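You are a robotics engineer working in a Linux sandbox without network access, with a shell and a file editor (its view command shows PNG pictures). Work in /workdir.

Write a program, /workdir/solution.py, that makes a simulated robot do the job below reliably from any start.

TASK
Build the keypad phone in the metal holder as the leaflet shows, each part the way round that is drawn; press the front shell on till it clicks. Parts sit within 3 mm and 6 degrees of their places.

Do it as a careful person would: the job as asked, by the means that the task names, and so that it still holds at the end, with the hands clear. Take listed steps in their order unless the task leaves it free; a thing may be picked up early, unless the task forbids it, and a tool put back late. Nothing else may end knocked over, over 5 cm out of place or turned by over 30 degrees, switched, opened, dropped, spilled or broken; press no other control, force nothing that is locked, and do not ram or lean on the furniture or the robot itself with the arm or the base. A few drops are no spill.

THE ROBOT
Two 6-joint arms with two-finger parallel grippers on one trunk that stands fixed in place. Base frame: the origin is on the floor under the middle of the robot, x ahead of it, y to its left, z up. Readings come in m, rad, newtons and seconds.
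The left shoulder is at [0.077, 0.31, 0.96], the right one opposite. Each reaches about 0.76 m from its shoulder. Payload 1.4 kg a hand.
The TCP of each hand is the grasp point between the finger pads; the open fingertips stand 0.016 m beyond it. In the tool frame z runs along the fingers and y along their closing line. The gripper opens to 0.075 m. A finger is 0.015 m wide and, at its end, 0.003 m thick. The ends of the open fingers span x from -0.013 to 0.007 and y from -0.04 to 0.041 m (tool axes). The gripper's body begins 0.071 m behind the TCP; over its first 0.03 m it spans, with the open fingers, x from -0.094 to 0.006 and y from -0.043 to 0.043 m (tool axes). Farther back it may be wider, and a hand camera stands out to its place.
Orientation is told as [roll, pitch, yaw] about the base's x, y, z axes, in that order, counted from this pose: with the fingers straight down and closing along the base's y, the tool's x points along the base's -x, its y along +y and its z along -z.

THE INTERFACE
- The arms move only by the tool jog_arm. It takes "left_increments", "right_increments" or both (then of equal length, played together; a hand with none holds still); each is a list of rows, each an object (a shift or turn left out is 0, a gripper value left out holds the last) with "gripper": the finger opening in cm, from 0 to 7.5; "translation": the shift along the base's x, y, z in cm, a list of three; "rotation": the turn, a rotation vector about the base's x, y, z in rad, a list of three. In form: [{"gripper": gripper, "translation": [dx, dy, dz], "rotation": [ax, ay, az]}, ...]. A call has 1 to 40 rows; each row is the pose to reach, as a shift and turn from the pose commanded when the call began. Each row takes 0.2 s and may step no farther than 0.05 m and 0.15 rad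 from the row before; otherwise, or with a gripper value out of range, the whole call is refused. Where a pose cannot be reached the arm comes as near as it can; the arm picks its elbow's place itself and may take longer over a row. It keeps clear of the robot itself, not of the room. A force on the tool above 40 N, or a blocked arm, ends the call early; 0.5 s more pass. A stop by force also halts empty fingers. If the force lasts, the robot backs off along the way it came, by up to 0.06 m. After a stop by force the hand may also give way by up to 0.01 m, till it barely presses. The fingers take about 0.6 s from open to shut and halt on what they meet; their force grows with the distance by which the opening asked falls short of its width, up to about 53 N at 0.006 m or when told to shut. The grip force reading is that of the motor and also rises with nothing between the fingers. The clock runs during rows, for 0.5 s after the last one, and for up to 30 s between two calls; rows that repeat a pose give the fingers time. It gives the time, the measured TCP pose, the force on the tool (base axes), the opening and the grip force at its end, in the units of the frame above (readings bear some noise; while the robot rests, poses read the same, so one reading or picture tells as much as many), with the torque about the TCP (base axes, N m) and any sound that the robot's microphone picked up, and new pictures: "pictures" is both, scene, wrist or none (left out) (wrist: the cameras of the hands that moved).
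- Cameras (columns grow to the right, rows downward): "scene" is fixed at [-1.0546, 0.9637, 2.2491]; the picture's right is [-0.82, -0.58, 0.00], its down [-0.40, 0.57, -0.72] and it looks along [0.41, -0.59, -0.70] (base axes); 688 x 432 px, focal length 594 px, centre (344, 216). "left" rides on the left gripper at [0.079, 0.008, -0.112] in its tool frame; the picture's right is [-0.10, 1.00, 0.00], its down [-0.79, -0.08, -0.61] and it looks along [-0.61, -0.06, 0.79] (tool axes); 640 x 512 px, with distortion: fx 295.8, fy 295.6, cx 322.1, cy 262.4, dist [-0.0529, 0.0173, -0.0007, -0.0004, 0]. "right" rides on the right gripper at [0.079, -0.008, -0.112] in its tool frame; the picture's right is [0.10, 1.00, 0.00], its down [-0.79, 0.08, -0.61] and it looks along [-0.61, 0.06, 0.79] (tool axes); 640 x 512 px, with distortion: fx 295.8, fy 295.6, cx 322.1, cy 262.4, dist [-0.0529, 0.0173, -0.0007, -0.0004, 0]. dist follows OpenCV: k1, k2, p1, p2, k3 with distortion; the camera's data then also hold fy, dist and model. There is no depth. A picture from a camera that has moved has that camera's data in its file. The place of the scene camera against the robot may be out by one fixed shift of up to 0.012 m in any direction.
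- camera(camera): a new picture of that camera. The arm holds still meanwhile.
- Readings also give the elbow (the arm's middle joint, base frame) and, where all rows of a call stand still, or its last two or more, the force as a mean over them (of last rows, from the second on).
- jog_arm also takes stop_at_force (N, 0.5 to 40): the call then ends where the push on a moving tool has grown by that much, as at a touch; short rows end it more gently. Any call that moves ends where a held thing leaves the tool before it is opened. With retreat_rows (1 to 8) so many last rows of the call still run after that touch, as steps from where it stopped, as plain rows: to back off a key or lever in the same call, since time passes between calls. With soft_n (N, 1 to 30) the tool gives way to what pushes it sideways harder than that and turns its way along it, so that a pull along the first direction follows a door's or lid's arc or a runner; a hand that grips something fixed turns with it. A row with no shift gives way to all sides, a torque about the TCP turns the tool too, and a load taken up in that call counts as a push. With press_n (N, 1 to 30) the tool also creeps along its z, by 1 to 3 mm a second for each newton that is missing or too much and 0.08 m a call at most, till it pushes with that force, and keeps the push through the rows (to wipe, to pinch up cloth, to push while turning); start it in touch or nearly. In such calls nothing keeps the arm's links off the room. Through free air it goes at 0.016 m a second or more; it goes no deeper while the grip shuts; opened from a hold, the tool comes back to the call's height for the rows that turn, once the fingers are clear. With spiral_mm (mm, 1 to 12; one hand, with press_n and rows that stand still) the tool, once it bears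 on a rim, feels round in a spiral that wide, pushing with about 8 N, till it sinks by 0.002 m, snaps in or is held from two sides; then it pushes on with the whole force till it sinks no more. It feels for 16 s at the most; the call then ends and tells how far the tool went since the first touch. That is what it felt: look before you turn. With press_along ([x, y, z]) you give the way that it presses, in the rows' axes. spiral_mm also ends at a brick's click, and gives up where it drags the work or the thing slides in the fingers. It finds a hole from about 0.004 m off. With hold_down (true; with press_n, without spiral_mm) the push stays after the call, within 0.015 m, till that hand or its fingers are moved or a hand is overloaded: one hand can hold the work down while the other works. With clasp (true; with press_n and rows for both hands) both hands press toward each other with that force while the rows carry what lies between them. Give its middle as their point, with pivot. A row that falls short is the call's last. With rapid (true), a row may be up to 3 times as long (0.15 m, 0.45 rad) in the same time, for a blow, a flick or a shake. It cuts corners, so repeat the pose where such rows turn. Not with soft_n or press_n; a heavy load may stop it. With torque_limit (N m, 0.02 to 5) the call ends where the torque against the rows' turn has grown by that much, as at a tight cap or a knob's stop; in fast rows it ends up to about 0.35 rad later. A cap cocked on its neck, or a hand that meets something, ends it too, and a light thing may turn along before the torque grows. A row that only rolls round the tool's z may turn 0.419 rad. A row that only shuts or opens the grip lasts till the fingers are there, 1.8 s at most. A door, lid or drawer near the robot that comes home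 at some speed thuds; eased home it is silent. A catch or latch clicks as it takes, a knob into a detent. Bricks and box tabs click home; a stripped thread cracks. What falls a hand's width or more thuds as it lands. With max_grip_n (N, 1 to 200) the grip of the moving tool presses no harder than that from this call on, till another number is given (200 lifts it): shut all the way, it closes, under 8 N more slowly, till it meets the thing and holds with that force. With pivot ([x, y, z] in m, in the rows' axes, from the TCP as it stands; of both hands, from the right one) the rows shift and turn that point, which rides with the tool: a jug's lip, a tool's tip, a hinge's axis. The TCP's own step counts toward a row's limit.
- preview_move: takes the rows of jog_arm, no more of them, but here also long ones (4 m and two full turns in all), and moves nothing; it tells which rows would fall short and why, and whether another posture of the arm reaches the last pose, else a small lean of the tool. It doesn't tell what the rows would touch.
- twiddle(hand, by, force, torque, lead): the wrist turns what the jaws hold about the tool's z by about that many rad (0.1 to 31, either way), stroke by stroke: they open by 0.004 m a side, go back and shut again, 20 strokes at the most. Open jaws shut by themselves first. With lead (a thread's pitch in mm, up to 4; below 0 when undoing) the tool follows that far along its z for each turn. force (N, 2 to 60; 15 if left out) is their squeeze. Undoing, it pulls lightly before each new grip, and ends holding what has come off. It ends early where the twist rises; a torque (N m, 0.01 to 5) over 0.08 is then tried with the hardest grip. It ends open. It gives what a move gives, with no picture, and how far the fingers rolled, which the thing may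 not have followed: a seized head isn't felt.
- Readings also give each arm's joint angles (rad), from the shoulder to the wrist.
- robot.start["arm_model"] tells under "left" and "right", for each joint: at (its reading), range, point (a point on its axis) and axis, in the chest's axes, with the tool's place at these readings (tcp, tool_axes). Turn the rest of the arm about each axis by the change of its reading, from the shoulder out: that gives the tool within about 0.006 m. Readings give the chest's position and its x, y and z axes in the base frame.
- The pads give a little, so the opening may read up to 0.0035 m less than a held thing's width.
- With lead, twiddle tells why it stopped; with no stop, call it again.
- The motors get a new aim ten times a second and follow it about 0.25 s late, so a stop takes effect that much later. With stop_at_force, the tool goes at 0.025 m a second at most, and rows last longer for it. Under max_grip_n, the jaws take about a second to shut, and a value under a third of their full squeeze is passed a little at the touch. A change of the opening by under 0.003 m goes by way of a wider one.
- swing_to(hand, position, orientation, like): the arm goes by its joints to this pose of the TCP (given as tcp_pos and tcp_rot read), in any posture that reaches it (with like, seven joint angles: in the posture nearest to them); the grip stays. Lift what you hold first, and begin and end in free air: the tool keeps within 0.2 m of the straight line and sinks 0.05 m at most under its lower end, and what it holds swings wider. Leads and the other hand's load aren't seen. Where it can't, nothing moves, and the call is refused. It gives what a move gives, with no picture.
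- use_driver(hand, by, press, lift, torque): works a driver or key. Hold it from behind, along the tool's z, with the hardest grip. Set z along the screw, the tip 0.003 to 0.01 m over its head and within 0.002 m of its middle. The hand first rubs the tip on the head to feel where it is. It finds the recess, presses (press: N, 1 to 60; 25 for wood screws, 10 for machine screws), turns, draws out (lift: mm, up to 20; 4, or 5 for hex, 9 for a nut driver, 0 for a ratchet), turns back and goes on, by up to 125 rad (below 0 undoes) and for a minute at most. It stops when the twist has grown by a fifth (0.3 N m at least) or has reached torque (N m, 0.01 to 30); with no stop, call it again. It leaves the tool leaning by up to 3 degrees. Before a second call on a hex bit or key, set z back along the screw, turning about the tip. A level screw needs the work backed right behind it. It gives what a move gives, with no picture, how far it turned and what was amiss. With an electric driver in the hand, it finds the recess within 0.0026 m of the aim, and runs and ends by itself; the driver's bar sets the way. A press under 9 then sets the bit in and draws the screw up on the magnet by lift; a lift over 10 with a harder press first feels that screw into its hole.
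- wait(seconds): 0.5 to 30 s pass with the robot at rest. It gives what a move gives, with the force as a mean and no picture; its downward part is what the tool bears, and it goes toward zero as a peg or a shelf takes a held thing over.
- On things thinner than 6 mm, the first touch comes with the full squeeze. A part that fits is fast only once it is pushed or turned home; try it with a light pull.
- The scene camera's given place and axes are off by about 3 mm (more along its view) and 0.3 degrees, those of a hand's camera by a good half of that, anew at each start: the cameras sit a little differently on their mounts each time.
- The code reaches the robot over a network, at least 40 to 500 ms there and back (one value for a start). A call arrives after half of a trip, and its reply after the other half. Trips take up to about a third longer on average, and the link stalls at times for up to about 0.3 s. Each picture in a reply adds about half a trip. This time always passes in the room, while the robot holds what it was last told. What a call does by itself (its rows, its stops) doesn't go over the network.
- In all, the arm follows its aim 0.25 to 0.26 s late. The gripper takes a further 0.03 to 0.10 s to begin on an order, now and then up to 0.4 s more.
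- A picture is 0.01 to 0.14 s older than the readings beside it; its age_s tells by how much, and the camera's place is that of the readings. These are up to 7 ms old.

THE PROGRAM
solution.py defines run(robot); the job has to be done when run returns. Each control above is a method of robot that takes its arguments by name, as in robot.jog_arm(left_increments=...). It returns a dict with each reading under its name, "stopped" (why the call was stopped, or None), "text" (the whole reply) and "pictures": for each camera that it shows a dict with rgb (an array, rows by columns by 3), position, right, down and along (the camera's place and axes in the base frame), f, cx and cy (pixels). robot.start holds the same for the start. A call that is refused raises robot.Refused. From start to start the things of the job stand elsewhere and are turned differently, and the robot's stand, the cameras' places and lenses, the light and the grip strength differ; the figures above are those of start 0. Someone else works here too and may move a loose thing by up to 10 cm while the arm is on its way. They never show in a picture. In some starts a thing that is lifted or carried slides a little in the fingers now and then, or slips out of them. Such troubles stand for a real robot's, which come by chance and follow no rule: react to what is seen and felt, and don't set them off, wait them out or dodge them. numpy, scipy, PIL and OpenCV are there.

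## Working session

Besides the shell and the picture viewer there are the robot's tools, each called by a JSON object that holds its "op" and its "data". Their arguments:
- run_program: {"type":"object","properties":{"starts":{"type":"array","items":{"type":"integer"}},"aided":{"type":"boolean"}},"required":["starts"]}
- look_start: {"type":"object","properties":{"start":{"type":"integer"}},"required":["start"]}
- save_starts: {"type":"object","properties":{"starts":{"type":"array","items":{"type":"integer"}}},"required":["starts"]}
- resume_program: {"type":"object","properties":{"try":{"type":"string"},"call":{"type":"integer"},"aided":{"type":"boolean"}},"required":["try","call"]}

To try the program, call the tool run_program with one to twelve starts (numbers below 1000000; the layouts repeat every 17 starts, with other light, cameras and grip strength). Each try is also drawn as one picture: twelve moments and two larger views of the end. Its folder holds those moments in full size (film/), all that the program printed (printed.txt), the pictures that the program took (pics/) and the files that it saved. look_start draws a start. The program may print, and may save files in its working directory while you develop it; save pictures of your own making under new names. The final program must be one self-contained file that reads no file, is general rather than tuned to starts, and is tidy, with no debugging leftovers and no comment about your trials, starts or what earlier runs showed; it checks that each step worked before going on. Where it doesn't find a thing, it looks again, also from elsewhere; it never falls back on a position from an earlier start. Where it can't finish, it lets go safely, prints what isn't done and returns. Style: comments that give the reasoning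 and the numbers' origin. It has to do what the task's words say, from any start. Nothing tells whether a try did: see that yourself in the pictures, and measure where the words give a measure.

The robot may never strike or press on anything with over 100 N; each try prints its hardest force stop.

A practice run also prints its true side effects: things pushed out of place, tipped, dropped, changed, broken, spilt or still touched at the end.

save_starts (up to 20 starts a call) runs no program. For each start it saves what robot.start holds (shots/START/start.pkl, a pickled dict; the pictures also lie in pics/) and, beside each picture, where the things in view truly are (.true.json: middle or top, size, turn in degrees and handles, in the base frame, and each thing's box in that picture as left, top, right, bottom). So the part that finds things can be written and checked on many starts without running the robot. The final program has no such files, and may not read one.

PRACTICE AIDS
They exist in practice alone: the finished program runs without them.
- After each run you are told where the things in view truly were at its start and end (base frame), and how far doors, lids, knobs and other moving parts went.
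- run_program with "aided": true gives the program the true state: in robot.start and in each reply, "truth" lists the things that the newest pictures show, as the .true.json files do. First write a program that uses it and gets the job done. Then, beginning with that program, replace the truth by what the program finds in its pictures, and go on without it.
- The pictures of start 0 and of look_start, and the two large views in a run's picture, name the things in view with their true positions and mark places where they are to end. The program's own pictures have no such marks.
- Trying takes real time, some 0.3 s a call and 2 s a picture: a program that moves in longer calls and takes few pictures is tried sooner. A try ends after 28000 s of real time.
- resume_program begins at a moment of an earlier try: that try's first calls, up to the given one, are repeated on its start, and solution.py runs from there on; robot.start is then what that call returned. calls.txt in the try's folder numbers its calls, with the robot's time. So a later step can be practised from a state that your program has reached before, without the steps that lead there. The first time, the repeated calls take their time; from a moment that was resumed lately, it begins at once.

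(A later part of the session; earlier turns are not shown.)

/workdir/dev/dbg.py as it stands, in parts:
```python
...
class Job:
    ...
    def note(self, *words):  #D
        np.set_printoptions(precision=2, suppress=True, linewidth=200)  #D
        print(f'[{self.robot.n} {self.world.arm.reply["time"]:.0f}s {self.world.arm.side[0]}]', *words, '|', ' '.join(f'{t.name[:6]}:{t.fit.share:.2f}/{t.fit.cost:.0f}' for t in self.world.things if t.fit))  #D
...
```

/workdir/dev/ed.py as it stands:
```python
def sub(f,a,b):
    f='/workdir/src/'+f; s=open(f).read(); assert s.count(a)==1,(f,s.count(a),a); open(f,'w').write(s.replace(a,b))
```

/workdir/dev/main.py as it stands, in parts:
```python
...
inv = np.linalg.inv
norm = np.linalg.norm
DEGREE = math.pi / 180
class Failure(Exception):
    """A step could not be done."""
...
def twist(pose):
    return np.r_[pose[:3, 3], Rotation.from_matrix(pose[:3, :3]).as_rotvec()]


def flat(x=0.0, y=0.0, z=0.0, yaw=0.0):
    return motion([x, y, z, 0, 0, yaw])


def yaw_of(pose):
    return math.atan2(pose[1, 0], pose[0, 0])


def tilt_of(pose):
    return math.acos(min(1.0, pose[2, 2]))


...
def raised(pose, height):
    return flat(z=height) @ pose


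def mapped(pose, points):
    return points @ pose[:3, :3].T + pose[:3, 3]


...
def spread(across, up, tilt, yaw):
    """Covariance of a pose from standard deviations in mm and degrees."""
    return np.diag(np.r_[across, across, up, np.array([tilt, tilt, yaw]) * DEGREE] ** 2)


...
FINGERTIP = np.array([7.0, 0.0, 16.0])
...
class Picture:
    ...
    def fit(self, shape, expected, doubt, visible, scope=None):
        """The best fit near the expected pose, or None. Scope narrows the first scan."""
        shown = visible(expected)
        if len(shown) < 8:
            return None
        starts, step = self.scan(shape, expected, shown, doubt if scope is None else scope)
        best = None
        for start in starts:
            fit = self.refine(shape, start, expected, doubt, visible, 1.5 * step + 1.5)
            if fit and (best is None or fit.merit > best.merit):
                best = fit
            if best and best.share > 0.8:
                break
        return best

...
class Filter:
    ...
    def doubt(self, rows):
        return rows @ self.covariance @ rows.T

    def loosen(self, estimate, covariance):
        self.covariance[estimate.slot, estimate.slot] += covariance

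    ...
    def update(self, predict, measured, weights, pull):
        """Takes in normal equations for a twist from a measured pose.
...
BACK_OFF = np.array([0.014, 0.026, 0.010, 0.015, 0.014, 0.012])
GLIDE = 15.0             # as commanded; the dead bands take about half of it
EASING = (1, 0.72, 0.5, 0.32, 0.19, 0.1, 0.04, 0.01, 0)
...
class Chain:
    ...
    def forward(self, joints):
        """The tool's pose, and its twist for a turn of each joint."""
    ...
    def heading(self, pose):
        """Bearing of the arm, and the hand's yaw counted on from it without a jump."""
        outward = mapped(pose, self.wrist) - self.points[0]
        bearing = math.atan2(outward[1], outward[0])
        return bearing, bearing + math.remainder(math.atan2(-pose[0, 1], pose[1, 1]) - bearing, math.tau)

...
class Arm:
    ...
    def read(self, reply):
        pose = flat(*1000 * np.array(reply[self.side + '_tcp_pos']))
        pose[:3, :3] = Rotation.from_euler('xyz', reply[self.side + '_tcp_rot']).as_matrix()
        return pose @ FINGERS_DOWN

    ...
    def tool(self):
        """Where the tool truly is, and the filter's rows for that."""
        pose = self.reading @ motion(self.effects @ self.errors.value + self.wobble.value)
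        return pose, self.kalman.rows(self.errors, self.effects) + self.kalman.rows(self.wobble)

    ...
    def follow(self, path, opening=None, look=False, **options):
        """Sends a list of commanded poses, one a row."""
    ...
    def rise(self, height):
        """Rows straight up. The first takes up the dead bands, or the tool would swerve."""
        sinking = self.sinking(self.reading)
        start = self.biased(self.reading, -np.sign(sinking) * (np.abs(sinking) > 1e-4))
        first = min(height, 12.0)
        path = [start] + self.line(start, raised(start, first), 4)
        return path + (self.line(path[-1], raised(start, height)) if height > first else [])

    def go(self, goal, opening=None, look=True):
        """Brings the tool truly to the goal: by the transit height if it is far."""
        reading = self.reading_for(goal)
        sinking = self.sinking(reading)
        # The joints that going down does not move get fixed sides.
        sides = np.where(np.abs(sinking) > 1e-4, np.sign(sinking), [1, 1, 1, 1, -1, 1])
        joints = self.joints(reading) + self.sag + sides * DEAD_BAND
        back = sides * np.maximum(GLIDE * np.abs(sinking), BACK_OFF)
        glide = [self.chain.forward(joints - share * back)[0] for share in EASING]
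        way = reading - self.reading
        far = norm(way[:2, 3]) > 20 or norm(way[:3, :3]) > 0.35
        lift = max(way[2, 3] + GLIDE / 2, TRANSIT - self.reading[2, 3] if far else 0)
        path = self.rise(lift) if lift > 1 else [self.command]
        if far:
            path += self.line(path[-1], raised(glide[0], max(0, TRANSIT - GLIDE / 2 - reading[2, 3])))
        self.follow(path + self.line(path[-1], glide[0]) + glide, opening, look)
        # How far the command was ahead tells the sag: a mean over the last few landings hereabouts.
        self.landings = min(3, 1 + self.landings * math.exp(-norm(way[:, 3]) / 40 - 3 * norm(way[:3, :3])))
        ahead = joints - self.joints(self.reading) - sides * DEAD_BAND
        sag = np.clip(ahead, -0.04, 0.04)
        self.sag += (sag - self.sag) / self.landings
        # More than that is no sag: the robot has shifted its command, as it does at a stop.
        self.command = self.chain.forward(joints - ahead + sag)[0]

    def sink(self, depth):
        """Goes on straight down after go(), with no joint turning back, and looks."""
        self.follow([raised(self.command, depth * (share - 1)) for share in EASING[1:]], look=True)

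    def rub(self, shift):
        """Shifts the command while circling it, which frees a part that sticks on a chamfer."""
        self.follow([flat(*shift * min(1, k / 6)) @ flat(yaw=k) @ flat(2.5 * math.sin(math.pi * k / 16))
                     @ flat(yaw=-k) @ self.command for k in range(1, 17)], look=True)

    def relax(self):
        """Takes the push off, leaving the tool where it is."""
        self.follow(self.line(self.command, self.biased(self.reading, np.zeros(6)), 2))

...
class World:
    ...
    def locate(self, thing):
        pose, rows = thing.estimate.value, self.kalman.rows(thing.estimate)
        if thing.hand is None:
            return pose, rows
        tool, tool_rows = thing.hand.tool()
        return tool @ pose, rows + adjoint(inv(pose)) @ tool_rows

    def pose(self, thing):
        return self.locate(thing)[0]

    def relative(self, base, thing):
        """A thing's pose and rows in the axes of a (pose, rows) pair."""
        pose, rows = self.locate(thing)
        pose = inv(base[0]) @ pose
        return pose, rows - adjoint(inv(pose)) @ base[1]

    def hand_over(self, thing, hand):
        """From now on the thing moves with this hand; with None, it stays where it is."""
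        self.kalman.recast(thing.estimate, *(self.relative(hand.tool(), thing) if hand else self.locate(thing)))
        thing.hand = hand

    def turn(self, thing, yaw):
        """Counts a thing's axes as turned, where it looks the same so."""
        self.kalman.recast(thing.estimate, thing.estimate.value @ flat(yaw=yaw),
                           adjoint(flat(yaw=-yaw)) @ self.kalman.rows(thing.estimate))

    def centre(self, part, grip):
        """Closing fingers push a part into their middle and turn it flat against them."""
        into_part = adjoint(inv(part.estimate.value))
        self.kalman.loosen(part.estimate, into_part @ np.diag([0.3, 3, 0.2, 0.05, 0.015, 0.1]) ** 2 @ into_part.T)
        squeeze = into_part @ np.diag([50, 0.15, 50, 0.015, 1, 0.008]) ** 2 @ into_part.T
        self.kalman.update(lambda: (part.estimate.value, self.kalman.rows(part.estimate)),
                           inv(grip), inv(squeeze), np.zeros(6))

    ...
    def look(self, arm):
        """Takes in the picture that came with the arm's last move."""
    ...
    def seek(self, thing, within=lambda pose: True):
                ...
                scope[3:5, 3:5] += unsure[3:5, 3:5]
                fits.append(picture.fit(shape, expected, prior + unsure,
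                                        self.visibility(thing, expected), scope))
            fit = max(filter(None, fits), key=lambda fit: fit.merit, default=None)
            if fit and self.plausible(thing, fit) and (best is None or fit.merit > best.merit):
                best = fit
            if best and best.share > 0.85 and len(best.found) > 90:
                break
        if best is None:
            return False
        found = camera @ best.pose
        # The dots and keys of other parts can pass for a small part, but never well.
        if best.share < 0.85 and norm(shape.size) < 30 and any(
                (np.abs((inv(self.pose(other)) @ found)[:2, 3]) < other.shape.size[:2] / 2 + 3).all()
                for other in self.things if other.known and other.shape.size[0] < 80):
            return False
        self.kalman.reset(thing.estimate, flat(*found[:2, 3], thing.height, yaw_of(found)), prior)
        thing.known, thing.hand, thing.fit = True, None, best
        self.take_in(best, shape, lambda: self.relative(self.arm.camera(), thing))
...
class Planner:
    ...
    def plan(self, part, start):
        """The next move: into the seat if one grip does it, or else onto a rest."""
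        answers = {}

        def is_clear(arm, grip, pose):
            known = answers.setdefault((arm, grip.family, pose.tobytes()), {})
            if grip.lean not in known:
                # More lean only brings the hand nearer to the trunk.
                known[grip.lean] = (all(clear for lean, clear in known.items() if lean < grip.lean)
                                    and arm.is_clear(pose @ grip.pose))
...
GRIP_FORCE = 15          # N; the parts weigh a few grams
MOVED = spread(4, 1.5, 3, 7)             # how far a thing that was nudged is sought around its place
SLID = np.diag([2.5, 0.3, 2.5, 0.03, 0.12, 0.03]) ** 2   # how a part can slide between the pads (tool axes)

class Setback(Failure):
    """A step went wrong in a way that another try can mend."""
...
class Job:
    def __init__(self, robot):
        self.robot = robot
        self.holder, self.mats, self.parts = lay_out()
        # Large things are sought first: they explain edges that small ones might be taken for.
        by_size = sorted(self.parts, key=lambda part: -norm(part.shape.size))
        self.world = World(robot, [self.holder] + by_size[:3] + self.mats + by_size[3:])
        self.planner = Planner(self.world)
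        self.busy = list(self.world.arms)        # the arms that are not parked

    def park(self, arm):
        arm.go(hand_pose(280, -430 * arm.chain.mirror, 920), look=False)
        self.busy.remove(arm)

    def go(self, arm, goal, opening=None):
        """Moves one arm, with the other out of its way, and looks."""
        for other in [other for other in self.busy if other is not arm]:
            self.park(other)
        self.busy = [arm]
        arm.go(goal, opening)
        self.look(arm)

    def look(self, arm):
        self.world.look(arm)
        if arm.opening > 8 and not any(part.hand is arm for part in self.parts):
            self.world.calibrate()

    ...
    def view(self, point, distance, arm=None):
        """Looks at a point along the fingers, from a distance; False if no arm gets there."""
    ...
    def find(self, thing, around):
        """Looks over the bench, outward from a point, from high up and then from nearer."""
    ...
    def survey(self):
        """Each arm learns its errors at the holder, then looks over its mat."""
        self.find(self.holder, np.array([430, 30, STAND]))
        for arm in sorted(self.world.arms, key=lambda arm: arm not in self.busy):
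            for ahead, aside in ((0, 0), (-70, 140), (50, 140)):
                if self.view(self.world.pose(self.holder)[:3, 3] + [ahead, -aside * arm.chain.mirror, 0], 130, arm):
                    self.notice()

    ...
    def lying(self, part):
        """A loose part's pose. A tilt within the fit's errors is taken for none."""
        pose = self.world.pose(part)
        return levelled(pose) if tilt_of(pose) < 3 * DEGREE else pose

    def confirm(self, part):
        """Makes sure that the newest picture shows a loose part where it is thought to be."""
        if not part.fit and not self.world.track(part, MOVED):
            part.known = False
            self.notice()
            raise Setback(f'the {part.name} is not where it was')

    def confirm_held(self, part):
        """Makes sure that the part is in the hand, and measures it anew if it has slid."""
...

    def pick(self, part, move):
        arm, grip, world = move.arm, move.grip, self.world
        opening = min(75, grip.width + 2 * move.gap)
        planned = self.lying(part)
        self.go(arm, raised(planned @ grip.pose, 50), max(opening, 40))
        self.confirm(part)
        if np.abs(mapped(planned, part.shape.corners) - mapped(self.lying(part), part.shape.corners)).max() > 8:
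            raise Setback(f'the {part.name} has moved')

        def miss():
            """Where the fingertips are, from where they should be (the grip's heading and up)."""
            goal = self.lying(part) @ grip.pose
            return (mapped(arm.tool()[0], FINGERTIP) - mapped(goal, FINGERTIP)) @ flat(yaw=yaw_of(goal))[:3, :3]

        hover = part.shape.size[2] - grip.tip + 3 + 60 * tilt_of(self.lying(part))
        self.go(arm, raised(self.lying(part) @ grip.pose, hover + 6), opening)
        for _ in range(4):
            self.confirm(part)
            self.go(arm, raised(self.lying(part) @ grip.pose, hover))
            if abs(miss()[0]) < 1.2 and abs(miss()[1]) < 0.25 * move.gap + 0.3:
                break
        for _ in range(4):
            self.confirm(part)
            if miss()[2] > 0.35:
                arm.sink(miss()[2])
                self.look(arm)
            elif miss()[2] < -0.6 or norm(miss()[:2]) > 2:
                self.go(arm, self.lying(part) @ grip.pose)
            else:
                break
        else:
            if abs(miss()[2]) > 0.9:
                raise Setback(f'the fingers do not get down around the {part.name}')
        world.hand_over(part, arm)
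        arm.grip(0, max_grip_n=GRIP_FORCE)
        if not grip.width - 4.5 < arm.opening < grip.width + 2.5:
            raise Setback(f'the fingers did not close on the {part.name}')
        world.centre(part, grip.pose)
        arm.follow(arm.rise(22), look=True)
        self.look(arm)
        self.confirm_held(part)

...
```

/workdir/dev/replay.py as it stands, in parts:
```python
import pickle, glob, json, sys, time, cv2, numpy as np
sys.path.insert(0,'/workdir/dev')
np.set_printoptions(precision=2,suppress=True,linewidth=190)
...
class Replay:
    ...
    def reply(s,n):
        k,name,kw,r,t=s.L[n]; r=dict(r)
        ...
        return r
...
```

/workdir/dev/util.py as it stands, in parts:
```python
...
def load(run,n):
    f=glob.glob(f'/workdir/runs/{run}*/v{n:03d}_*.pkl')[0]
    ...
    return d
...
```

```bash
cd /workdir; cat > /tmp/e4.py <<'EOF'
import sys; sys.path.insert(0,'/workdir/dev')
from ed import sub
sub('d_arm.py',"""        back = sides * np.maximum(GLIDE * np.abs(sinking), BACK_OFF)
        glide = [self.chain.forward(joints - share * back)[0] for share in EASING]
""","""        aside = sides * np.maximum(0, BACK_OFF - GLIDE * np.abs(sinking))     # is made up early
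        glide = [self.chain.forward(joints - share * GLIDE * sinking - share ** 2 * aside)[0] for share in EASING]
""")
f='/workdir/src/g_job.py'
s=open(f).read()
a=s.index("    def pick(self, part, move):")
s=s[:a]+'''    def pick(self, part, move):
        arm, grip, world = move.arm, move.grip, self.world
        self.grip = grip  #D
        opening = min(75, grip.width + 2 * move.gaps[0])
        planned = self.lying(part)
        self.go(arm, raised(planned @ grip.pose, 50), max(opening, 40))
        self.confirm(part)
        if np.abs(mapped(planned, part.shape.corners) - mapped(self.lying(part), part.shape.corners)).max() > 8:
            raise Setback(f'the {part.name} has moved')

        def approach(height):
            """Gives how far the fingertips end from the grip: along the pads, across them, and up."""
            self.go(arm, raised(self.lying(part) @ grip.pose, height), opening)
            self.confirm(part)
            goal = self.lying(part) @ grip.pose
            miss = mapped(arm.tool()[0], FINGERTIP) - mapped(goal, FINGERTIP)
            return np.abs(miss @ flat(yaw=yaw_of(goal))[:3, :3])

        hover = part.shape.size[2] - grip.tip + 3 + 60 * tilt_of(self.lying(part))
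        approach(hover + 6)
        for _ in range(4):
            miss = approach(hover)
            self.note('hover', miss)  #D
            if miss[0] < 2.5 and miss[1] < 0.5 * move.gaps[0]:
                break
        for attempt in range(7):
            miss = approach(0)
            self.note('down', miss)  #D
            if (miss < np.array([1.3, 1.0, 0.5]) * (1 + 0.15 * attempt)).all():
                break
        else:
            raise Setback(f'the fingers do not get down around the {part.name}')
        world.hand_over(part, arm)
        self.taken_at = arm.tool()[0]
        arm.grip(0, max_grip_n=GRIP_FORCE)
        self.note('shut', round(arm.opening, 2), grip.width, arm.reply[arm.side + '_finger_force'])  #D
        if not grip.width - 4.5 < arm.opening < grip.width + 2.5:
            self.release(part, 4)
            raise Setback(f'the fingers did not close on the {part.name}')
        world.centre(part, grip.pose)
        before = part.estimate.value  #D
        arm.follow(arm.rise(22), look=True)
        self.look(arm)
        self.confirm_held(part)
        self.note('lifted', round(arm.opening, 2), twist(inv(grip.pose) @ inv(part.estimate.value)), twist(inv(before) @ part.estimate.value))  #D

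    def offsets(self, part, move):
        """Where the corners of the part's underside are, from their places."""
        corners = part.shape.corners
        return mapped(inv(self.world.pose(move.base) @ move.place) @ self.world.pose(part), corners) - corners

    def put(self, part, move):
        arm, world = move.arm, self.world

        def miss():
            """How far the worst corner is aside, and how high the part is."""
            self.confirm_held(part)
            offsets = self.offsets(part, move)
            return norm(offsets[:, :2], axis=1).max(), offsets[:, 2].mean()

        def approach(height):
            self.go(arm, raised(world.pose(move.base) @ move.place @ inv(part.estimate.value), height))
            return miss()

        def is_down():
            world.kalman.loosen(move.base.estimate, spread(0.08, 0.01, 0.01, 0.05))     # it has play too
            self.look(arm)
            aside, height = miss()
            self.note('sunk', self.offsets(part, move).mean(0), np.array(miss()), arm.reply[arm.side + '_ft_force'])  #D
            return height < 1.0 and aside < (1.0 if move.seating else 3)

        hover = (part.entry if move.seating else 0) + 1.5
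        approach(hover + 16)
        approach(hover + 4)
        for attempt in range(12):
            aside, height = approach(hover)
            self.note('hover', self.offsets(part, move).mean(0), np.array(miss()), np.sqrt(np.diag(world.kalman.doubt(world.relative(world.locate(move.base), part)[1]))[:3]))  #D
            if aside > (0.6 + 0.06 * attempt if move.seating else 2):
                continue
            arm.sink(height + (PUSH if move.seating else 1.5))
            if is_down():
                break
            offset = world.pose(move.base)[:3, :3] @ move.place[:3, :3] @ self.offsets(part, move).mean(0)
            if norm(offset[:2]) < 1.8:
                arm.rub(-np.r_[offset[:2], 2])
                if is_down():
                    break
        else:
            raise Setback(f'the {part.name} does not go into its place')
        arm.relax()
        self.release(part, move.gaps[1])

    def release(self, part, gap):
        """Opens the fingers by a gap and draws them straight up."""
        arm = part.hand
        self.world.hand_over(part, None)
        arm.grip(arm.opening + 0.5 + 2 * gap)        # the pads had given by 0.5 mm
        self.world.kalman.loosen(part.estimate, spread(0.5, 0.6, 2, 1.5))
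        arm.follow(arm.rise(25), look=True)
        self.look(arm)

    def check_seat(self, part, move):
        """Looks at a part that was put in from a second side: one view cannot tell high from near."""
        world = self.world
        self.view(world.pose(part)[:3, 3], 45, move.arm)
        self.confirm(part)
        offsets = self.offsets(part, move)
        self.note('SEAT', part.name, offsets.mean(0), norm(offsets[:, :2], axis=1).max().round(2), offsets[:, 2])  #D
        if norm(offsets[:, :2], axis=1).max() > 1.6 or offsets[:, 2].max() > 1.8:
            raise Setback(f'the {part.name} is not down in its seat')
        # From here on it is a landmark for its base, within the pocket's play.
        size = norm(part.shape.size[:2])
        world.kalman.loosen(part.estimate, spread(0.1, 0.2, 20 / size, 10 / size))
        world.kalman.update(lambda: world.relative(world.locate(move.base), part), move.place,
                            inv(spread(0.3, 0.2, 15 / size, 40 / size)), np.zeros(6))
        part.installed = True

    def recover(self, part):
        """After a setback: what is still held goes back where it was taken, and the hand goes up."""
        arm = part.hand or self.world.arm
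        if part.hand and arm.opening > 0.5 * min(part.shape.size[:2]):
            for height in (15, 5, 1):
                self.go(arm, raised(self.taken_at, height))
        if part.hand:
            self.release(part, 2.5)
        else:
            arm.follow(arm.rise(25), look=True)
            self.look(arm)

    def install(self, part):
        for _ in range(10):
            try:
                mat, home = part.home
                self.find(part, self.world.pose(part)[:3, 3] if part.estimate.value[2, 3] else
                          (self.world.pose(mat) @ home)[:3, 3])
                if part.name == 'motor' and mat.known:       # it is round, but laid out square to its mat
                    self.world.turn(part, yaw_of(inv(self.world.pose(part)) @ self.world.pose(mat)))
                move = self.planner.plan(part, self.lying(part))
                if move is None:
                    part.known = False
                    raise Setback(f'no grip on the {part.name} takes it to its seat')
                self.note('PLAN', part.name, move.arm.side, 'lean', round(move.grip.lean / DEGREE), 'tip', move.grip.tip, 'width', move.grip.width, 'gaps', move.gaps, 'to', move.base.name, round(yaw_of(move.place) / DEGREE), 'yaw', round(move.arm.chain.heading(self.lying(part) @ move.grip.pose)[1] / DEGREE), 'cost', round(move.cost, 1))  #D
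                move.grip.cost += 0.7        # should this fail, other grips get their turn
                self.pick(part, move)
                self.put(part, move)
                if move.seating:
                    return self.check_seat(part, move)
            except (Setback, Stopped) as setback:
                print(f'Trying again: {setback}.')
                self.recover(part)
        raise Failure(f'the {part.name} could not be fitted')


def run(robot):
    job = Job(robot)
    job = restore(job)  #D
    if not job.holder.known:  #D
        job.survey()  #D
    for part in job.parts:
        if part.installed: continue  #D
        checkpoint(job, part.name)  #D
        job.install(part)
    checkpoint(job, 'press')  #D
    for arm in list(job.busy):
        job.park(arm)
'''
s=s.replace("""SLID = np""","""PUSH = 4.0               # commanded beyond the seat; the arm gives about 1 mm for each newton
SLID = np""")
s=s.replace("""        self.busy = list(self.world.arms)        # the arms that are not parked
""","""        self.busy = list(self.world.arms)        # the arms that are not parked
        self.taken_at = None                     # where the tool took the part that it holds
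""")
open(f,'w').write(s)
sub('f_plan.py',"""        if best is None:
            raise Failure(f'no grip on the {part.name} takes it to its seat')
        return best""","""        return best""")
sub('f_plan.py','''or else onto a rest."""''','''or else onto a rest; or None."""''')
EOF
python /tmp/e4.py
cat > dev/addon.py <<'EOF'


# ---- development only ----
import pickle, sys, time, traceback, glob, os
RESUME = None
def checkpoint(job, name):
    w = job.world
    if not isinstance(job.robot, Recorder): return
    start = dict(job.robot.start); start['pictures'] = {h: {a: b for a, b in p.items() if a != 'rgb'} for h, p in start['pictures'].items()}
    state = dict(start=start, n=job.robot.n, cov=w.kalman.covariance, values=[e.value for e in w.kalman.estimates], busy=[a.side for a in job.busy], arm=w.arm.side,
                 things={t.name: (t.known, getattr(t, 'installed', False)) for t in w.things},
                 arms=[{k: getattr(a, k) for k in ('reading', 'opening', 'command', 'sag', 'effects', 'landings')} for a in w.arms], time=w.arm.reply['time'])
    pickle.dump(state, open(f'cp_{name.replace(" ", "_")}.pkl', 'wb'))
    print(f'CP {name} call {job.robot.n}')
def load_state(robot, file):
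    s = pickle.load(open(file, 'rb')); now = robot.start; robot.start = s['start']; job = Job(robot); w = job.world
    w.kalman.covariance = s['cov']
    for e, v in zip(w.kalman.estimates, s['values']): e.value = v
    for t in w.things: t.known, t.installed = s['things'][t.name]
    for a, d in zip(w.arms, s['arms']): a.__dict__.update(d); a.reply = dict(a.reply, time=s['time'])
    job.busy = [a for a in w.arms if a.side in s['busy']]; w.arm = [a for a in w.arms if a.side == s['arm']][0]; robot.n = s['n']
    if 'time' in now: print('resumed', now['time'], s['time'], (w.arm.read(now) - w.arm.reading)[:3, 3].round(2))
    return job
def restore(job):
    return load_state(job.robot, RESUME) if RESUME else job
class Recorder:
    def __init__(s, robot):
        s.robot = robot; s.start = robot.start; s.Refused = robot.Refused; s.n = 0; s.f = open('log.pkl', 'wb'); s.dump('start', {}, robot.start)
    def dump(s, name, k, r):
        r = dict(r); r['pictures'] = {h: {a: b for a, b in p.items() if a != 'rgb'} for h, p in r.get('pictures', {}).items()}
        pickle.dump((s.n, name, k, r, time.time()), s.f); s.f.flush()
    def __getattr__(s, name):
        def call(**k):
            r = getattr(s.robot, name)(**k); s.n += 1; s.dump(name, k, r); return r
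        return call
_run = run
def run(robot):
    t = time.time(); out = sys.stdout
    if RESUME:
        try: robot.start['arm_model']
        except KeyError: pass
    class Tee:
        def __init__(s): s.f = open('notes.txt', 'w'); s.skip = False
        def write(s, text):
            s.f.write(text); s.f.flush()
            if (text.startswith('[') and text.endswith(']')) or text.startswith('CP '): s.skip = True
            if not s.skip: out.write(text)
            if text.endswith('\n'): s.skip = False
        def flush(s): pass
    sys.stdout = Tee()
    try: _run(Recorder(robot))
    except Exception: print(traceback.format_exc()[-700:])
    finally: sys.stdout = out
    print('real seconds', round(time.time() - t))
EOF
cat > dev/mk.sh <<'EOF'
#!/bin/bash
# main.py: the clean program; solution.py: the same with debug lines and the recorder
# mk.sh [final | RUN PART [extra.py]]
cd /workdir; cat src/*.py dev/addon.py > dev/dbg.py; cat src/*.py | grep -v '#D$' > dev/main.py
if [ "$1" = final ]; then cp dev/main.py solution.py
elif [ -n "$1" ]; then f=$(ls /workdir/runs/$1*/cp_$2.pkl); sed "s#^RESUME = None#RESUME = '$f'#" dev/dbg.py > solution.py; grep "^CP $(echo $2 | tr _ ' ')" $(dirname $f)/notes.txt; [ -n "$3" ] && cat $3 >> solution.py
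else cp dev/dbg.py solution.py; fi
python -c "import ast;ast.parse(open('solution.py').read());ast.parse(open('dev/main.py').read())"
EOF
bash dev/mk.sh
```

```text
(no output)
```

{"op": "run_program", "data": {"starts": [29,26]}}

```text
start 29: the program ran to its end; ended at 1177 s after 1530 calls; force stops 0; side effects: none; picture: runs/013_start29/film.png
truly, at the start (base frame, m): rear shell middle [0.397, 0.088, 0.76], turned -51.0 degrees; small battery middle [0.315, 0.29, 0.755], turned 90.0 degrees; loudspeaker middle [0.395, 0.29, 0.755], turned 0.0 degrees; rear camera middle [0.45, 0.29, 0.755], turned -90.0 degrees; vibration motor middle [0.505, 0.29, 0.755], turned -90.0 degrees; torch module middle [0.465, 0.205, 0.755], turned 0.0 degrees; main board middle [0.33, -0.035, 0.754], turned -90.0 degrees; display module middle [0.31, -0.13, 0.754], turned 90.0 degrees; earpiece middle [0.385, -0.13, 0.754], turned -90.0 degrees; keypad middle [0.465, -0.13, 0.756], turned -90.0 degrees; front shell middle [0.544, 0.022, 0.749], turned 103.0 degrees; parts rest middle [0.405, 0.245, 0.746], turned -90.0 degrees; parts rest middle [0.41, -0.085, 0.746], turned -90.0 degrees; mended phone middle [0.355, -0.26, 0.748], turned -86.0 degrees; boxed charger middle [0.495, -0.26, 0.749], turned -95.0 degrees; brown mailer left inner wall middle [0.355, -0.381, 0.741], turned to -0.0 degrees (shut 90.0, open 0.0)
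truly, at the end (base frame, m): rear shell middle [0.405, 0.08, 0.756], turned -90.0 degrees; small battery middle [0.316, 0.29, 0.755], turned -24.0 degrees; loudspeaker middle [0.395, 0.29, 0.755], turned 0.0 degrees; rear camera middle [0.45, 0.29, 0.755], turned -90.0 degrees; vibration motor middle [0.505, 0.29, 0.755], turned -90.0 degrees; torch module middle [0.465, 0.205, 0.755], turned 0.0 degrees; main board middle [0.33, -0.035, 0.754], turned -90.0 degrees; display module middle [0.31, -0.13, 0.754], turned 90.0 degrees; keypad middle [0.465, -0.13, 0.756], turned -90.0 degrees; front shell middle [0.544, 0.022, 0.749], turned 103.0 degrees; parts rest middle [0.405, 0.245, 0.746], turned -90.0 degrees; parts rest middle [0.41, -0.085, 0.746], turned -90.0 degrees; leaflet middle [0.748, 0.111, 0.873], turned -87.0 degrees; mended phone middle [0.355, -0.26, 0.748], turned -86.0 degrees; boxed charger middle [0.495, -0.26, 0.749], turned -95.0 degrees
truly, parts that move: brown mailer left inner wall turns from 90 (shut) to 0 (open) degrees: -0 at the start, -0 to -0 on the way, -0 at the end; brown mailer left wall top turns from 90 (shut) to 0 (open) degrees: -0 at the start, -0 to -0 on the way, -0 at the end; brown mailer left outer wall turns from 90 (shut) to 0 (open) degrees: -0 at the start, -0 to -0 on the way, -0 at the end; brown mailer front wall turns from 90 (shut) to 0 (open) degrees: 0 at the start, 0 to 0 on the way, 0 at the end; brown mailer left back ear turns from 90 (shut) to 0 (open) degrees: 0 at the start, 0 to 0 on the way, 0 at the end
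Trying again: the rear shell does not go into its place.
Trying again: the rear shell does not go into its place.
Trying again: the rear shell does not go into its place.
Trying again: the rear shell does not go into its place.
Trying again: no grip on the battery takes it to its seat.
Trying again: no grip on the battery takes it to its seat.
Trying again: no grip on the battery takes it to its seat.
Trying again: no grip on the battery takes it to its seat.
Trying again: no grip on the battery takes it to its seat.
Trying again: no grip on the battery takes it to its seat.
Trying again: no grip on the battery takes it to its seat.
Trying again: no grip on the battery takes it to its seat.
Trying again: no grip on the battery takes it to its seat.
Traceback (most recent call last):
  File "solution.py", line 1586, in run
    try: _run(Recorder(robot))
         ~~~~^^^^^^^^^^^^^^^^^
  File "solution.py", line 1532, in run
    job.install(part)
    ~~~~~~~~~~~^^^^^^
  File "solution.py", line 1521, in install
    raise Failure(f'the {part.name} could not be fitted')
<run_path>.Failure: the battery could not be fitted

real seconds 1562

start 26: the program ran to its end; ended at 904 s after 1097 calls; force stops 0; side effects: none; picture: runs/013_start26/film.png
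truly, at the start (base frame, m): rear shell middle [0.462, -0.035, 0.759], turned -91.0 degrees; small battery middle [0.436, 0.175, 0.755], turned 92.0 degrees; loudspeaker middle [0.516, 0.178, 0.755], turned 2.0 degrees; rear camera middle [0.571, 0.179, 0.755], turned -88.0 degrees; vibration motor middle [0.626, 0.181, 0.755], turned -88.0 degrees; torch module middle [0.589, 0.095, 0.755], turned 2.0 degrees; main board middle [0.406, -0.147, 0.754], turned -89.0 degrees; display module middle [0.387, -0.242, 0.754], turned 91.0 degrees; earpiece middle [0.462, -0.241, 0.754], turned -89.0 degrees; keypad middle [0.542, -0.239, 0.756], turned -89.0 degrees; front shell middle [0.561, -0.147, 0.75], turned -89.0 degrees; parts rest middle [0.487, -0.195, 0.746], turned -89.0 degrees; mended phone middle [0.455, -0.36, 0.748], turned -86.0 degrees; boxed charger middle [0.595, -0.36, 0.749], turned -95.0 degrees; brown mailer left inner wall middle [0.455, -0.481, 0.741], turned to -0.0 degrees (shut 90.0, open 0.0); brown mailer left wall top middle [0.455, -0.513, 0.741], turned to -0.0 degrees (shut 90.0, open 0.0)
truly, at the end (base frame, m): rear shell middle [0.505, -0.02, 0.756], turned -90.0 degrees; small battery middle [0.437, 0.175, 0.755], turned -154.0 degrees; loudspeaker middle [0.516, 0.177, 0.755], turned 2.0 degrees; rear camera middle [0.571, 0.179, 0.755], turned -88.0 degrees; vibration motor middle [0.626, 0.181, 0.755], turned -88.0 degrees; torch module middle [0.589, 0.095, 0.755], turned 2.0 degrees; main board middle [0.406, -0.147, 0.754], turned -89.0 degrees; display module middle [0.387, -0.242, 0.754], turned 91.0 degrees; earpiece middle [0.462, -0.241, 0.754], turned -89.0 degrees; keypad middle [0.542, -0.239, 0.756], turned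 -89.0 degrees; front shell middle [0.561, -0.147, 0.75], turned -89.0 degrees; parts rest middle [0.528, 0.133, 0.746], turned -88.0 degrees; parts rest middle [0.487, -0.195, 0.746], turned -89.0 degrees; leaflet middle [0.849, -0.03, 0.873], turned -95.0 degrees; mended phone middle [0.455, -0.36, 0.748], turned -86.0 degrees; boxed charger middle [0.595, -0.36, 0.749], turned -95.0 degrees
truly, parts that move: brown mailer left inner wall turns from 90 (shut) to 0 (open) degrees: -0 at the start, -0 to -0 on the way, -0 at the end; brown mailer left wall top turns from 90 (shut) to 0 (open) degrees: -0 at the start, -0 to -0 on the way, -0 at the end; brown mailer left front ear turns from 90 (shut) to 0 (open) degrees: -0 at the start, -0 to -0 on the way, -0 at the end; brown mailer left outer wall turns from 90 (shut) to 0 (open) degrees: -0 at the start, -0 to -0 on the way, -0 at the end
Trying again: the rear shell does not go into its place.
Trying again: the rear shell does not go into its place.
Trying again: stopped in row 5 (right hand): the held thing left the tool; the commanded pose is now the measured one.
Trying again: the rear shell is not where it was.
Trying again: no grip on the battery takes it to its seat.
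Trying again: no grip on the battery takes it to its seat.
Trying again: no grip on the battery takes it to its seat.
Trying again: no grip on the battery takes it to its seat.
Trying again: no grip on the battery takes it to its seat.
Trying again: no grip on the battery takes it to its seat.
Trying again: no grip on the battery takes it to its seat.
Trying again: no grip on the battery takes it to its seat.
Trying again: no grip on the battery takes it to its seat.
Traceback (most recent call last):
  File "solution.py", line 1586, in run
    try: _run(Recorder(robot))
         ~~~~^^^^^^^^^^^^^^^^^
  File "solution.py", line 1532, in run
    job.install(part)
    ~~~~~~~~~~~^^^^^^
  File "solution.py", line 1521, in install
    raise Failure(f'the {part.name} could not be fitted')
<run_path>.Failure: the battery could not be fitted

real seconds 1197
```

```bash
cd /workdir; grep -v " go " runs/013_start29/notes.txt | sed 's/|.*//' | cut -c1-150 | sed -n 12,90p
```

```text
[14 37s l] found keypad [ 452.97 -132.04  754.03] -86.6 2.9 {'outline': np.float64(0.6363636363636364), 'keys': np.float64(0.6785714285714286), 'green
[14 37s l] found loudspeaker [384.17 287.37 751.51] 0.0 0.9 {'outline': np.float64(1.0), 'mark': np.float64(1.0)} 
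[24 70s r] found earpiece [ 376.56 -131.64  749.74] 90.6 0.7 {'outline': np.float64(0.9583333333333334), 'mark': np.float64(0.875)} 
CP rear shell call 24
[31 70s r] PLAN rear shell right lean 15 tip 0.6 width 52.0 gaps (4.5, 4.5) to holder 0 yaw 39 cost 0.8 
[34 84s r] hover [1.07 0.89 7.09] 
[35 87s r] down [1.2  0.22 1.79] 
[36 91s r] down [0.28 1.94 0.07] 
[37 95s r] down [0.98 0.69 2.14] 
[38 99s r] down [0.28 0.67 0.18] 
[39 102s r] shut 51.5 52.0 14.4 
[40 103s r] lifted 51.5 [1.08 0.06 0.59 0.   0.   0.  ] [0.05 0.68 0.68 0.   0.   0.  ] 
[43 116s r] hover [0.09 0.8  6.28] [0.83 6.28] [0.13 0.17 0.19] 
[44 120s r] hover [-0.27  1.64  8.6 ] [1.71 8.6 ] [0.12 0.17 0.18] 
[45 124s r] hover [0.18 0.54 5.58] [0.63 5.58] [0.12 0.16 0.17] 
[46 127s r] sunk [-0.26  0.83  1.96] [0.94 1.96] [0.0, -0.5, 2.4] 
[47 131s r] sunk [-0.22  0.81  1.94] [0.92 1.94] [1.9, 1.3, 3.8] 
[48 135s r] hover [-1.39  0.58  7.73] [1.67 7.73] [0.12 0.16 0.16] 
[49 139s r] hover [ 0.4  -0.02  6.05] [0.62 6.05] [0.12 0.15 0.16] 
[50 142s r] sunk [-0.59  0.41  1.89] [0.95 1.89] [0.4, -0.5, 3.3] 
[51 146s r] sunk [-0.55  0.47  1.93] [0.95 1.93] [-0.7, -2.8, 2.6] 
[52 150s r] hover [0.88 0.3  5.14] [1.08 5.14] [0.12 0.15 0.15] 
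[53 154s r] hover [0.07 0.53 6.33] [0.6  6.33] [0.12 0.15 0.15] 
[54 157s r] sunk [-0.11  0.54  1.95] [0.62 1.95] [0.1, 0.2, 3.2] 
[55 161s r] sunk [-0.02  0.66  1.93] [0.7  1.93] [3.5, 5.6, 4.1] 
[56 165s r] hover [2.49 0.41 4.88] [2.53 4.88] [0.12 0.14 0.15] 
[57 169s r] hover [-1.04  0.73  6.24] [1.29 6.24] [0.12 0.14 0.14] 
[58 173s r] hover [-0.34 -0.36  5.61] [0.54 5.61] [0.12 0.14 0.14] 
[59 176s r] sunk [-0.57 -0.27  2.08] [0.67 2.08] [-0.7, 0.0, 3.1] 
[60 180s r] sunk [-0.52 -0.21  2.03] [0.6  2.03] [0.1, -0.6, 4.3] 
[61 184s r] hover [-0.12  0.69  6.39] [0.71 6.39] [0.12 0.14 0.14] 
[62 187s r] sunk [-0.12  0.63  1.9 ] [0.65 1.9 ] [1.3, -0.1, 4.0] 
[63 192s r] sunk [-0.14  0.58  1.98] [0.6  1.98] [0.8, 0.8, 5.3] 
[64 196s r] hover [ 0.57 -0.    4.02] [0.71 4.02] [0.12 0.14 0.14] 
[65 198s r] sunk [ 0.38 -0.02  1.99] [0.53 1.99] [-0.1, -1.9, 2.9] 
[66 203s r] sunk [0.36 0.   1.92] [0.49 1.92] [0.1, -0.1, 2.7] 
[75 219s r] PLAN rear shell right lean 20 tip 0.6 width 52.0 gaps (4.5, 4.5) to holder 0 yaw 39 cost 1.1 
[78 232s r] hover [0.19 0.13 4.93] 
[79 236s r] down [0.53 0.79 0.34] 
[80 238s r] shut 51.5 52.0 15.8 
[81 240s r] lifted 51.5 [0.11 0.12 0.7  0.   0.   0.  ] [0.06 0.42 0.37 0.01 0.   0.  ] 
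[84 252s r] hover [0.47 0.9  5.47] [1.12 5.47] [0.13 0.18 0.17] 
[85 256s r] hover [ 0.24 -0.63  5.27] [0.74 5.27] [0.12 0.17 0.16] 
[86 260s r] hover [0.08 1.36 6.27] [1.41 6.27] [0.12 0.17 0.16] 
[87 264s r] hover [-0.6  -0.16  6.35] [0.64 6.35] [0.12 0.16 0.15] 
[88 267s r] sunk [-0.18 -0.47  1.49] [0.53 1.49] [-0.7, -1.0, 2.3] 
[89 271s r] sunk [-0.11 -0.4   1.42] [0.44 1.42] [-0.9, -1.7, 3.4] 
[90 275s r] hover [-0.27 -0.16  6.36] [0.32 6.36] [0.12 0.16 0.15] 
[91 278s r] sunk [-0.11 -0.2   1.34] [0.23 1.34] [0.9, 0.5, 4.5] 
[92 282s r] sunk [-0.13 -0.18  1.36] [0.27 1.36] [0.2, 0.7, 3.4] 
[93 286s r] hover [0.17 1.01 5.31] [1.03 5.31] [0.12 0.16 0.14] 
[94 290s r] hover [ 0.39 -1.22  3.75] [1.36 3.75] [0.12 0.15 0.14] 
[95 294s r] hover [ 1.32 -0.43  3.91] [1.53 3.91] [0.12 0.15 0.14] 
[96 298s r] hover [-1.23  0.43  6.99] [1.49 6.99] [0.12 0.15 0.14] 
[97 302s r] hover [-0.35 -0.65  4.78] [0.78 4.78] [0.12 0.15 0.14] 
[98 305s r] sunk [-0.09 -0.34  1.32] [0.37 1.32] [0.5, -0.7, 3.0] 
[99 309s r] sunk [-0.05 -0.31  1.36] [0.33 1.36] [-0.7, -0.4, 2.9] 
[100 313s r] hover [0.98 0.57 4.95] [1.43 4.95] [0.12 0.15 0.14] 
[101 317s r] hover [ 0.3  -1.34  4.43] [1.4  4.43] [0.12 0.15 0.14] 
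[111 333s r] PLAN rear shell right lean 25 tip 0.6 width 52.0 gaps (4.5, 4.5) to holder 0 yaw 39 cost 1.3 
[114 346s r] hover [0.3  0.54 6.79] 
[115 350s r] down [0.54 0.43 0.44] 
[116 352s r] shut 51.5 52.0 12.1 
[117 354s r] slid [ 2.27  0.2   1.43  0.01  0.01 -0.  ] 
[117 354s r] lifted 51.5 [ 2.27  0.2   1.43  0.01  0.01 -0.  ] [ 0.1   2.1   2.72  0.01  0.01 -0.  ] 
[120 367s r] hover [ 1.19 -0.7   4.18] [1.42 4.18] [0.14 0.23 0.2 ] 
[121 371s r] hover [0.09 0.6  6.07] [0.65 6.07] [0.12 0.2  0.17] 
[122 374s r] sunk [-0.36  0.42  2.68] [0.6  2.68] [-0.5, -0.6, 3.7] 
[123 378s r] sunk [-0.39  0.55  2.77] [0.7  2.77] [-1.8, -1.3, 4.3] 
[124 382s r] hover [0.67 0.89 5.08] [1.15 5.08] [0.13 0.19 0.17] 
[125 386s r] hover [0.19 0.44 5.24] [0.57 5.24] [0.13 0.19 0.16] 
[126 388s r] sunk [-0.16  0.62  2.73] [0.7  2.73] [-1.1, -1.5, 3.0] 
[127 393s r] sunk [-0.2   0.6   2.74] [0.7  2.74] [0.3, -0.2, 5.0] 
[128 397s r] hover [0.79 1.22 4.88] [1.58 4.88] [0.12 0.17 0.14] 
[129 401s r] hover [-0.68 -0.73  5.99] [1.02 5.99] [0.13 0.18 0.16] 
[130 405s r] hover [ 0.38 -0.32  6.18] [0.66 6.18] [0.12 0.18 0.16] 
[131 407s r] sunk [ 0.52 -0.46  2.85] [0.82 2.85] [-0.4, 0.1, 4.4] 
[132 412s r] sunk [-1.15  1.03  3.14] [1.71 3.14] [-0.7, -1.7, 2.9] 
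[133 416s r] hover [0.75 0.62 4.27] [0.99 4.27] [0.12 0.16 0.14] 
```

```bash
cd /workdir; grep -v " go " runs/013_start26/notes.txt | sed 's/|.*//' | cut -c1-150 | sed -n 12,60p;  grep -E "PLAN|SEAT|Try|CP" runs/013_start2?/notes.txt | sed 's/|.*//' | cut -c1-170 | grep -v "no grip"
```

```text
[21 75s r] found keypad [ 545.82 -236.8   752.39] -89.1 0.3 {'outline': np.float64(0.6956521739130435), 'keys': np.float64(0.8095238095238095), 'green
CP rear shell call 21
[23 75s r] PLAN rear shell right lean 20 tip 0.6 width 52.0 gaps (4.5, 4.5) to holder 0 yaw -1 cost 0.9 
[26 88s r] hover [1.33 1.04 4.39] 
[27 92s r] down [0.85 1.07 1.36] 
[28 96s r] down [0.21 0.23 1.43] 
[29 100s r] down [0.2  0.47 0.46] 
[30 102s r] shut 51.6 52.0 12.9 
[31 104s r] slid [ 2.05 -0.36  1.29 -0.02 -0.04  0.01] 
[31 104s r] lifted 51.6 [ 2.05 -0.36  1.29 -0.02 -0.04  0.01] [-0.    0.48  2.29  0.   -0.02 -0.  ] 
[34 115s r] hover [-0.05 -0.22  4.3 ] [0.25 4.3 ] [0.13 0.21 0.19] 
[35 118s r] sunk [-0.54 -0.06  2.92] [0.58 2.92] [-2.0, -1.2, 3.0] 
[36 122s r] sunk [-0.52 -0.06  2.87] [0.6  2.87] [-3.0, -1.7, 4.0] 
[37 126s r] hover [ 2.05 -0.44  3.67] [2.24 3.67] [0.13 0.18 0.17] 
[38 130s r] hover [-0.09  0.14  4.56] [0.22 4.56] [0.13 0.18 0.17] 
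[39 133s r] sunk [-0.38  0.27  3.16] [0.49 3.16] [-2.4, -1.6, 2.4] 
[40 137s r] sunk [-0.39  0.24  3.04] [0.49 3.04] [-0.8, -1.0, 3.1] 
[41 141s r] hover [-0.56 -0.34  6.92] [0.72 6.92] [0.13 0.17 0.16] 
[42 144s r] sunk [-0.56 -0.48  2.94] [0.8  2.94] [0.0, -0.7, 3.6] 
[43 148s r] sunk [-0.42 -0.28  2.74] [0.57 2.74] [0.9, 1.9, 5.1] 
[44 152s r] hover [ 2.15 -0.76  4.03] [2.46 4.03] [0.12 0.17 0.15] 
[45 156s r] hover [-0.42 -0.77  4.17] [0.88 4.17] [0.12 0.17 0.15] 
[46 159s r] sunk [-0.53 -0.5   2.93] [0.73 2.93] [-0.7, 0.4, 4.7] 
[47 163s r] sunk [-0.58 -0.56  2.87] [1.01 2.87] [1.0, 0.0, 4.1] 
[48 167s r] hover [1.43 1.45 6.12] [2.16 6.12] [0.12 0.16 0.15] 
[49 171s r] hover [-0.37 -0.23  3.79] [0.54 3.79] [0.12 0.16 0.15] 
[50 174s r] sunk [-0.32 -0.46  2.9 ] [0.65 2.9 ] [-1.2, 0.3, 3.6] 
[51 178s r] sunk [-0.36 -0.53  2.89] [0.76 2.89] [-1.4, -1.4, 3.5] 
[52 182s r] hover [ 0.34 -0.28  5.4 ] [0.61 5.4 ] [0.12 0.16 0.15] 
[53 185s r] sunk [-0.39  0.78  2.97] [1.   2.97] [-0.6, -1.7, 2.3] 
[54 189s r] sunk [-0.35  0.84  2.84] [1.11 2.84] [-0.8, -0.3, 5.0] 
[55 193s r] hover [ 1.28 -1.32  4.22] [1.94 4.22] [0.12 0.16 0.15] 
[56 197s r] hover [-1.29  1.3   6.02] [1.92 6.02] [0.12 0.16 0.15] 
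[57 201s r] hover [ 0.84 -1.06  5.84] [1.39 5.84] [0.12 0.16 0.15] 
[64 216s r] PLAN rear shell right lean 25 tip 0.6 width 52.0 gaps (4.5, 4.5) to holder 0 yaw -1 cost 1.1 
[67 228s r] hover [0.71 0.6  5.  ] 
[68 231s r] down [1.02 0.51 0.57] 
[69 235s r] down [0.17 0.68 0.14] 
[70 237s r] shut 51.6 52.0 14.2 
[71 239s r] lifted 51.6 [ 1.31 -0.17  0.05 -0.01 -0.05  0.01] [ 0.08  0.18  0.35 -0.   -0.01 -0.  ] 
[74 251s r] hover [-0.57  1.39  6.87] [1.57 6.87] [0.13 0.2  0.17] 
[75 254s r] hover [ 0.54 -0.19  6.16] [0.65 6.16] [0.13 0.2  0.16] 
[76 257s r] sunk [ 0.49 -0.6   1.6 ] [0.84 1.6 ] [-2.6, -1.3, 2.7] 
[77 262s r] sunk [-0.24  0.45  1.58] [0.52 1.58] [-0.2, 0.1, 3.8] 
[78 266s r] hover [-0.06 -0.23  4.68] [0.37 4.68] [0.13 0.19 0.15] 
[79 268s r] sunk [-0.11  0.18  1.65] [0.28 1.65] [-0.2, -0.1, 3.3] 
[80 273s r] sunk [-0.1   0.14  1.61] [0.34 1.61] [-1.9, -0.2, 4.1] 
[81 276s r] hover [0.51 0.29 5.  ] [0.8 5. ] [0.12 0.18 0.15] 
[82 280s r] hover [ 1.92 -1.08  4.04] [2.42 4.04] [0.12 0.18 0.15] 
runs/013_start26/notes.txt:CP rear shell call 21
runs/013_start26/notes.txt:[23 75s r] PLAN rear shell right lean 20 tip 0.6 width 52.0 gaps (4.5, 4.5) to holder 0 yaw -1 cost 0.9 
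runs/013_start26/notes.txt:Trying again: the rear shell does not go into its place.
runs/013_start26/notes.txt:[64 216s r] PLAN rear shell right lean 25 tip 0.6 width 52.0 gaps (4.5, 4.5) to holder 0 yaw -1 cost 1.1 
runs/013_start26/notes.txt:Trying again: the rear shell does not go into its place.
runs/013_start26/notes.txt:[106 358s r] PLAN rear shell right lean 15 tip 0.6 width 52.0 gaps (4.5, 4.5) to holder 0 yaw 0 cost 1.3 
runs/013_start26/notes.txt:Trying again: stopped in row 5 (right hand): the held thing left the tool; the commanded pose is now the measured one.
runs/013_start26/notes.txt:[133 444s r] PLAN rear shell right lean 30 tip 0.6 width 52.0 gaps (4.5, 4.5) to holder 0 yaw 0 cost 1.4 
runs/013_start26/notes.txt:Trying again: the rear shell is not where it was.
runs/013_start26/notes.txt:[137 452s r] PLAN rear shell right lean 20 tip 0.6 width 52.0 gaps (4.5, 4.5) to holder 0 yaw 0 cost 1.6 
runs/013_start26/notes.txt:[153 499s r] SEAT rear shell [-0.2  -0.4   0.39] 0.49 [0.52 0.35 0.25 0.43] 
runs/013_start26/notes.txt:CP battery call 153
runs/013_start26/notes.txt:[244 499s r] PLAN battery left lean 10 tip 2.9 width 52.0 gaps (4.5, 4.5) to left mat -66 yaw -88 cost 0.8 
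runs/013_start29/notes.txt:CP rear shell call 24
runs/013_start29/notes.txt:[31 70s r] PLAN rear shell right lean 15 tip 0.6 width 52.0 gaps (4.5, 4.5) to holder 0 yaw 39 cost 0.8 
runs/013_start29/notes.txt:Trying again: the rear shell does not go into its place.
runs/013_start29/notes.txt:[75 219s r] PLAN rear shell right lean 20 tip 0.6 width 52.0 gaps (4.5, 4.5) to holder 0 yaw 39 cost 1.1 
runs/013_start29/notes.txt:Trying again: the rear shell does not go into its place.
runs/013_start29/notes.txt:[111 333s r] PLAN rear shell right lean 25 tip 0.6 width 52.0 gaps (4.5, 4.5) to holder 0 yaw 39 cost 1.3 
runs/013_start29/notes.txt:Trying again: the rear shell does not go into its place.
runs/013_start29/notes.txt:[157 483s r] PLAN rear shell right lean 15 tip 0.6 width 52.0 gaps (4.5, 4.5) to holder 0 yaw 39 cost 1.5 
runs/013_start29/notes.txt:Trying again: the rear shell does not go into its place.
runs/013_start29/notes.txt:[197 614s r] PLAN rear shell right lean 30 tip 0.6 width 52.0 gaps (4.5, 4.5) to holder 0 yaw 40 cost 1.6 
runs/013_start29/notes.txt:[213 667s r] SEAT rear shell [-0.03 -0.09  0.05] 0.19 [-0.34  0.16  0.44 -0.06] 
runs/013_start29/notes.txt:CP battery call 213
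runs/013_start29/notes.txt:[342 667s r] PLAN battery left lean 10 tip 2.9 width 52.0 gaps (4.5, 4.5) to left mat 66 yaw 90 cost 0.9 
```

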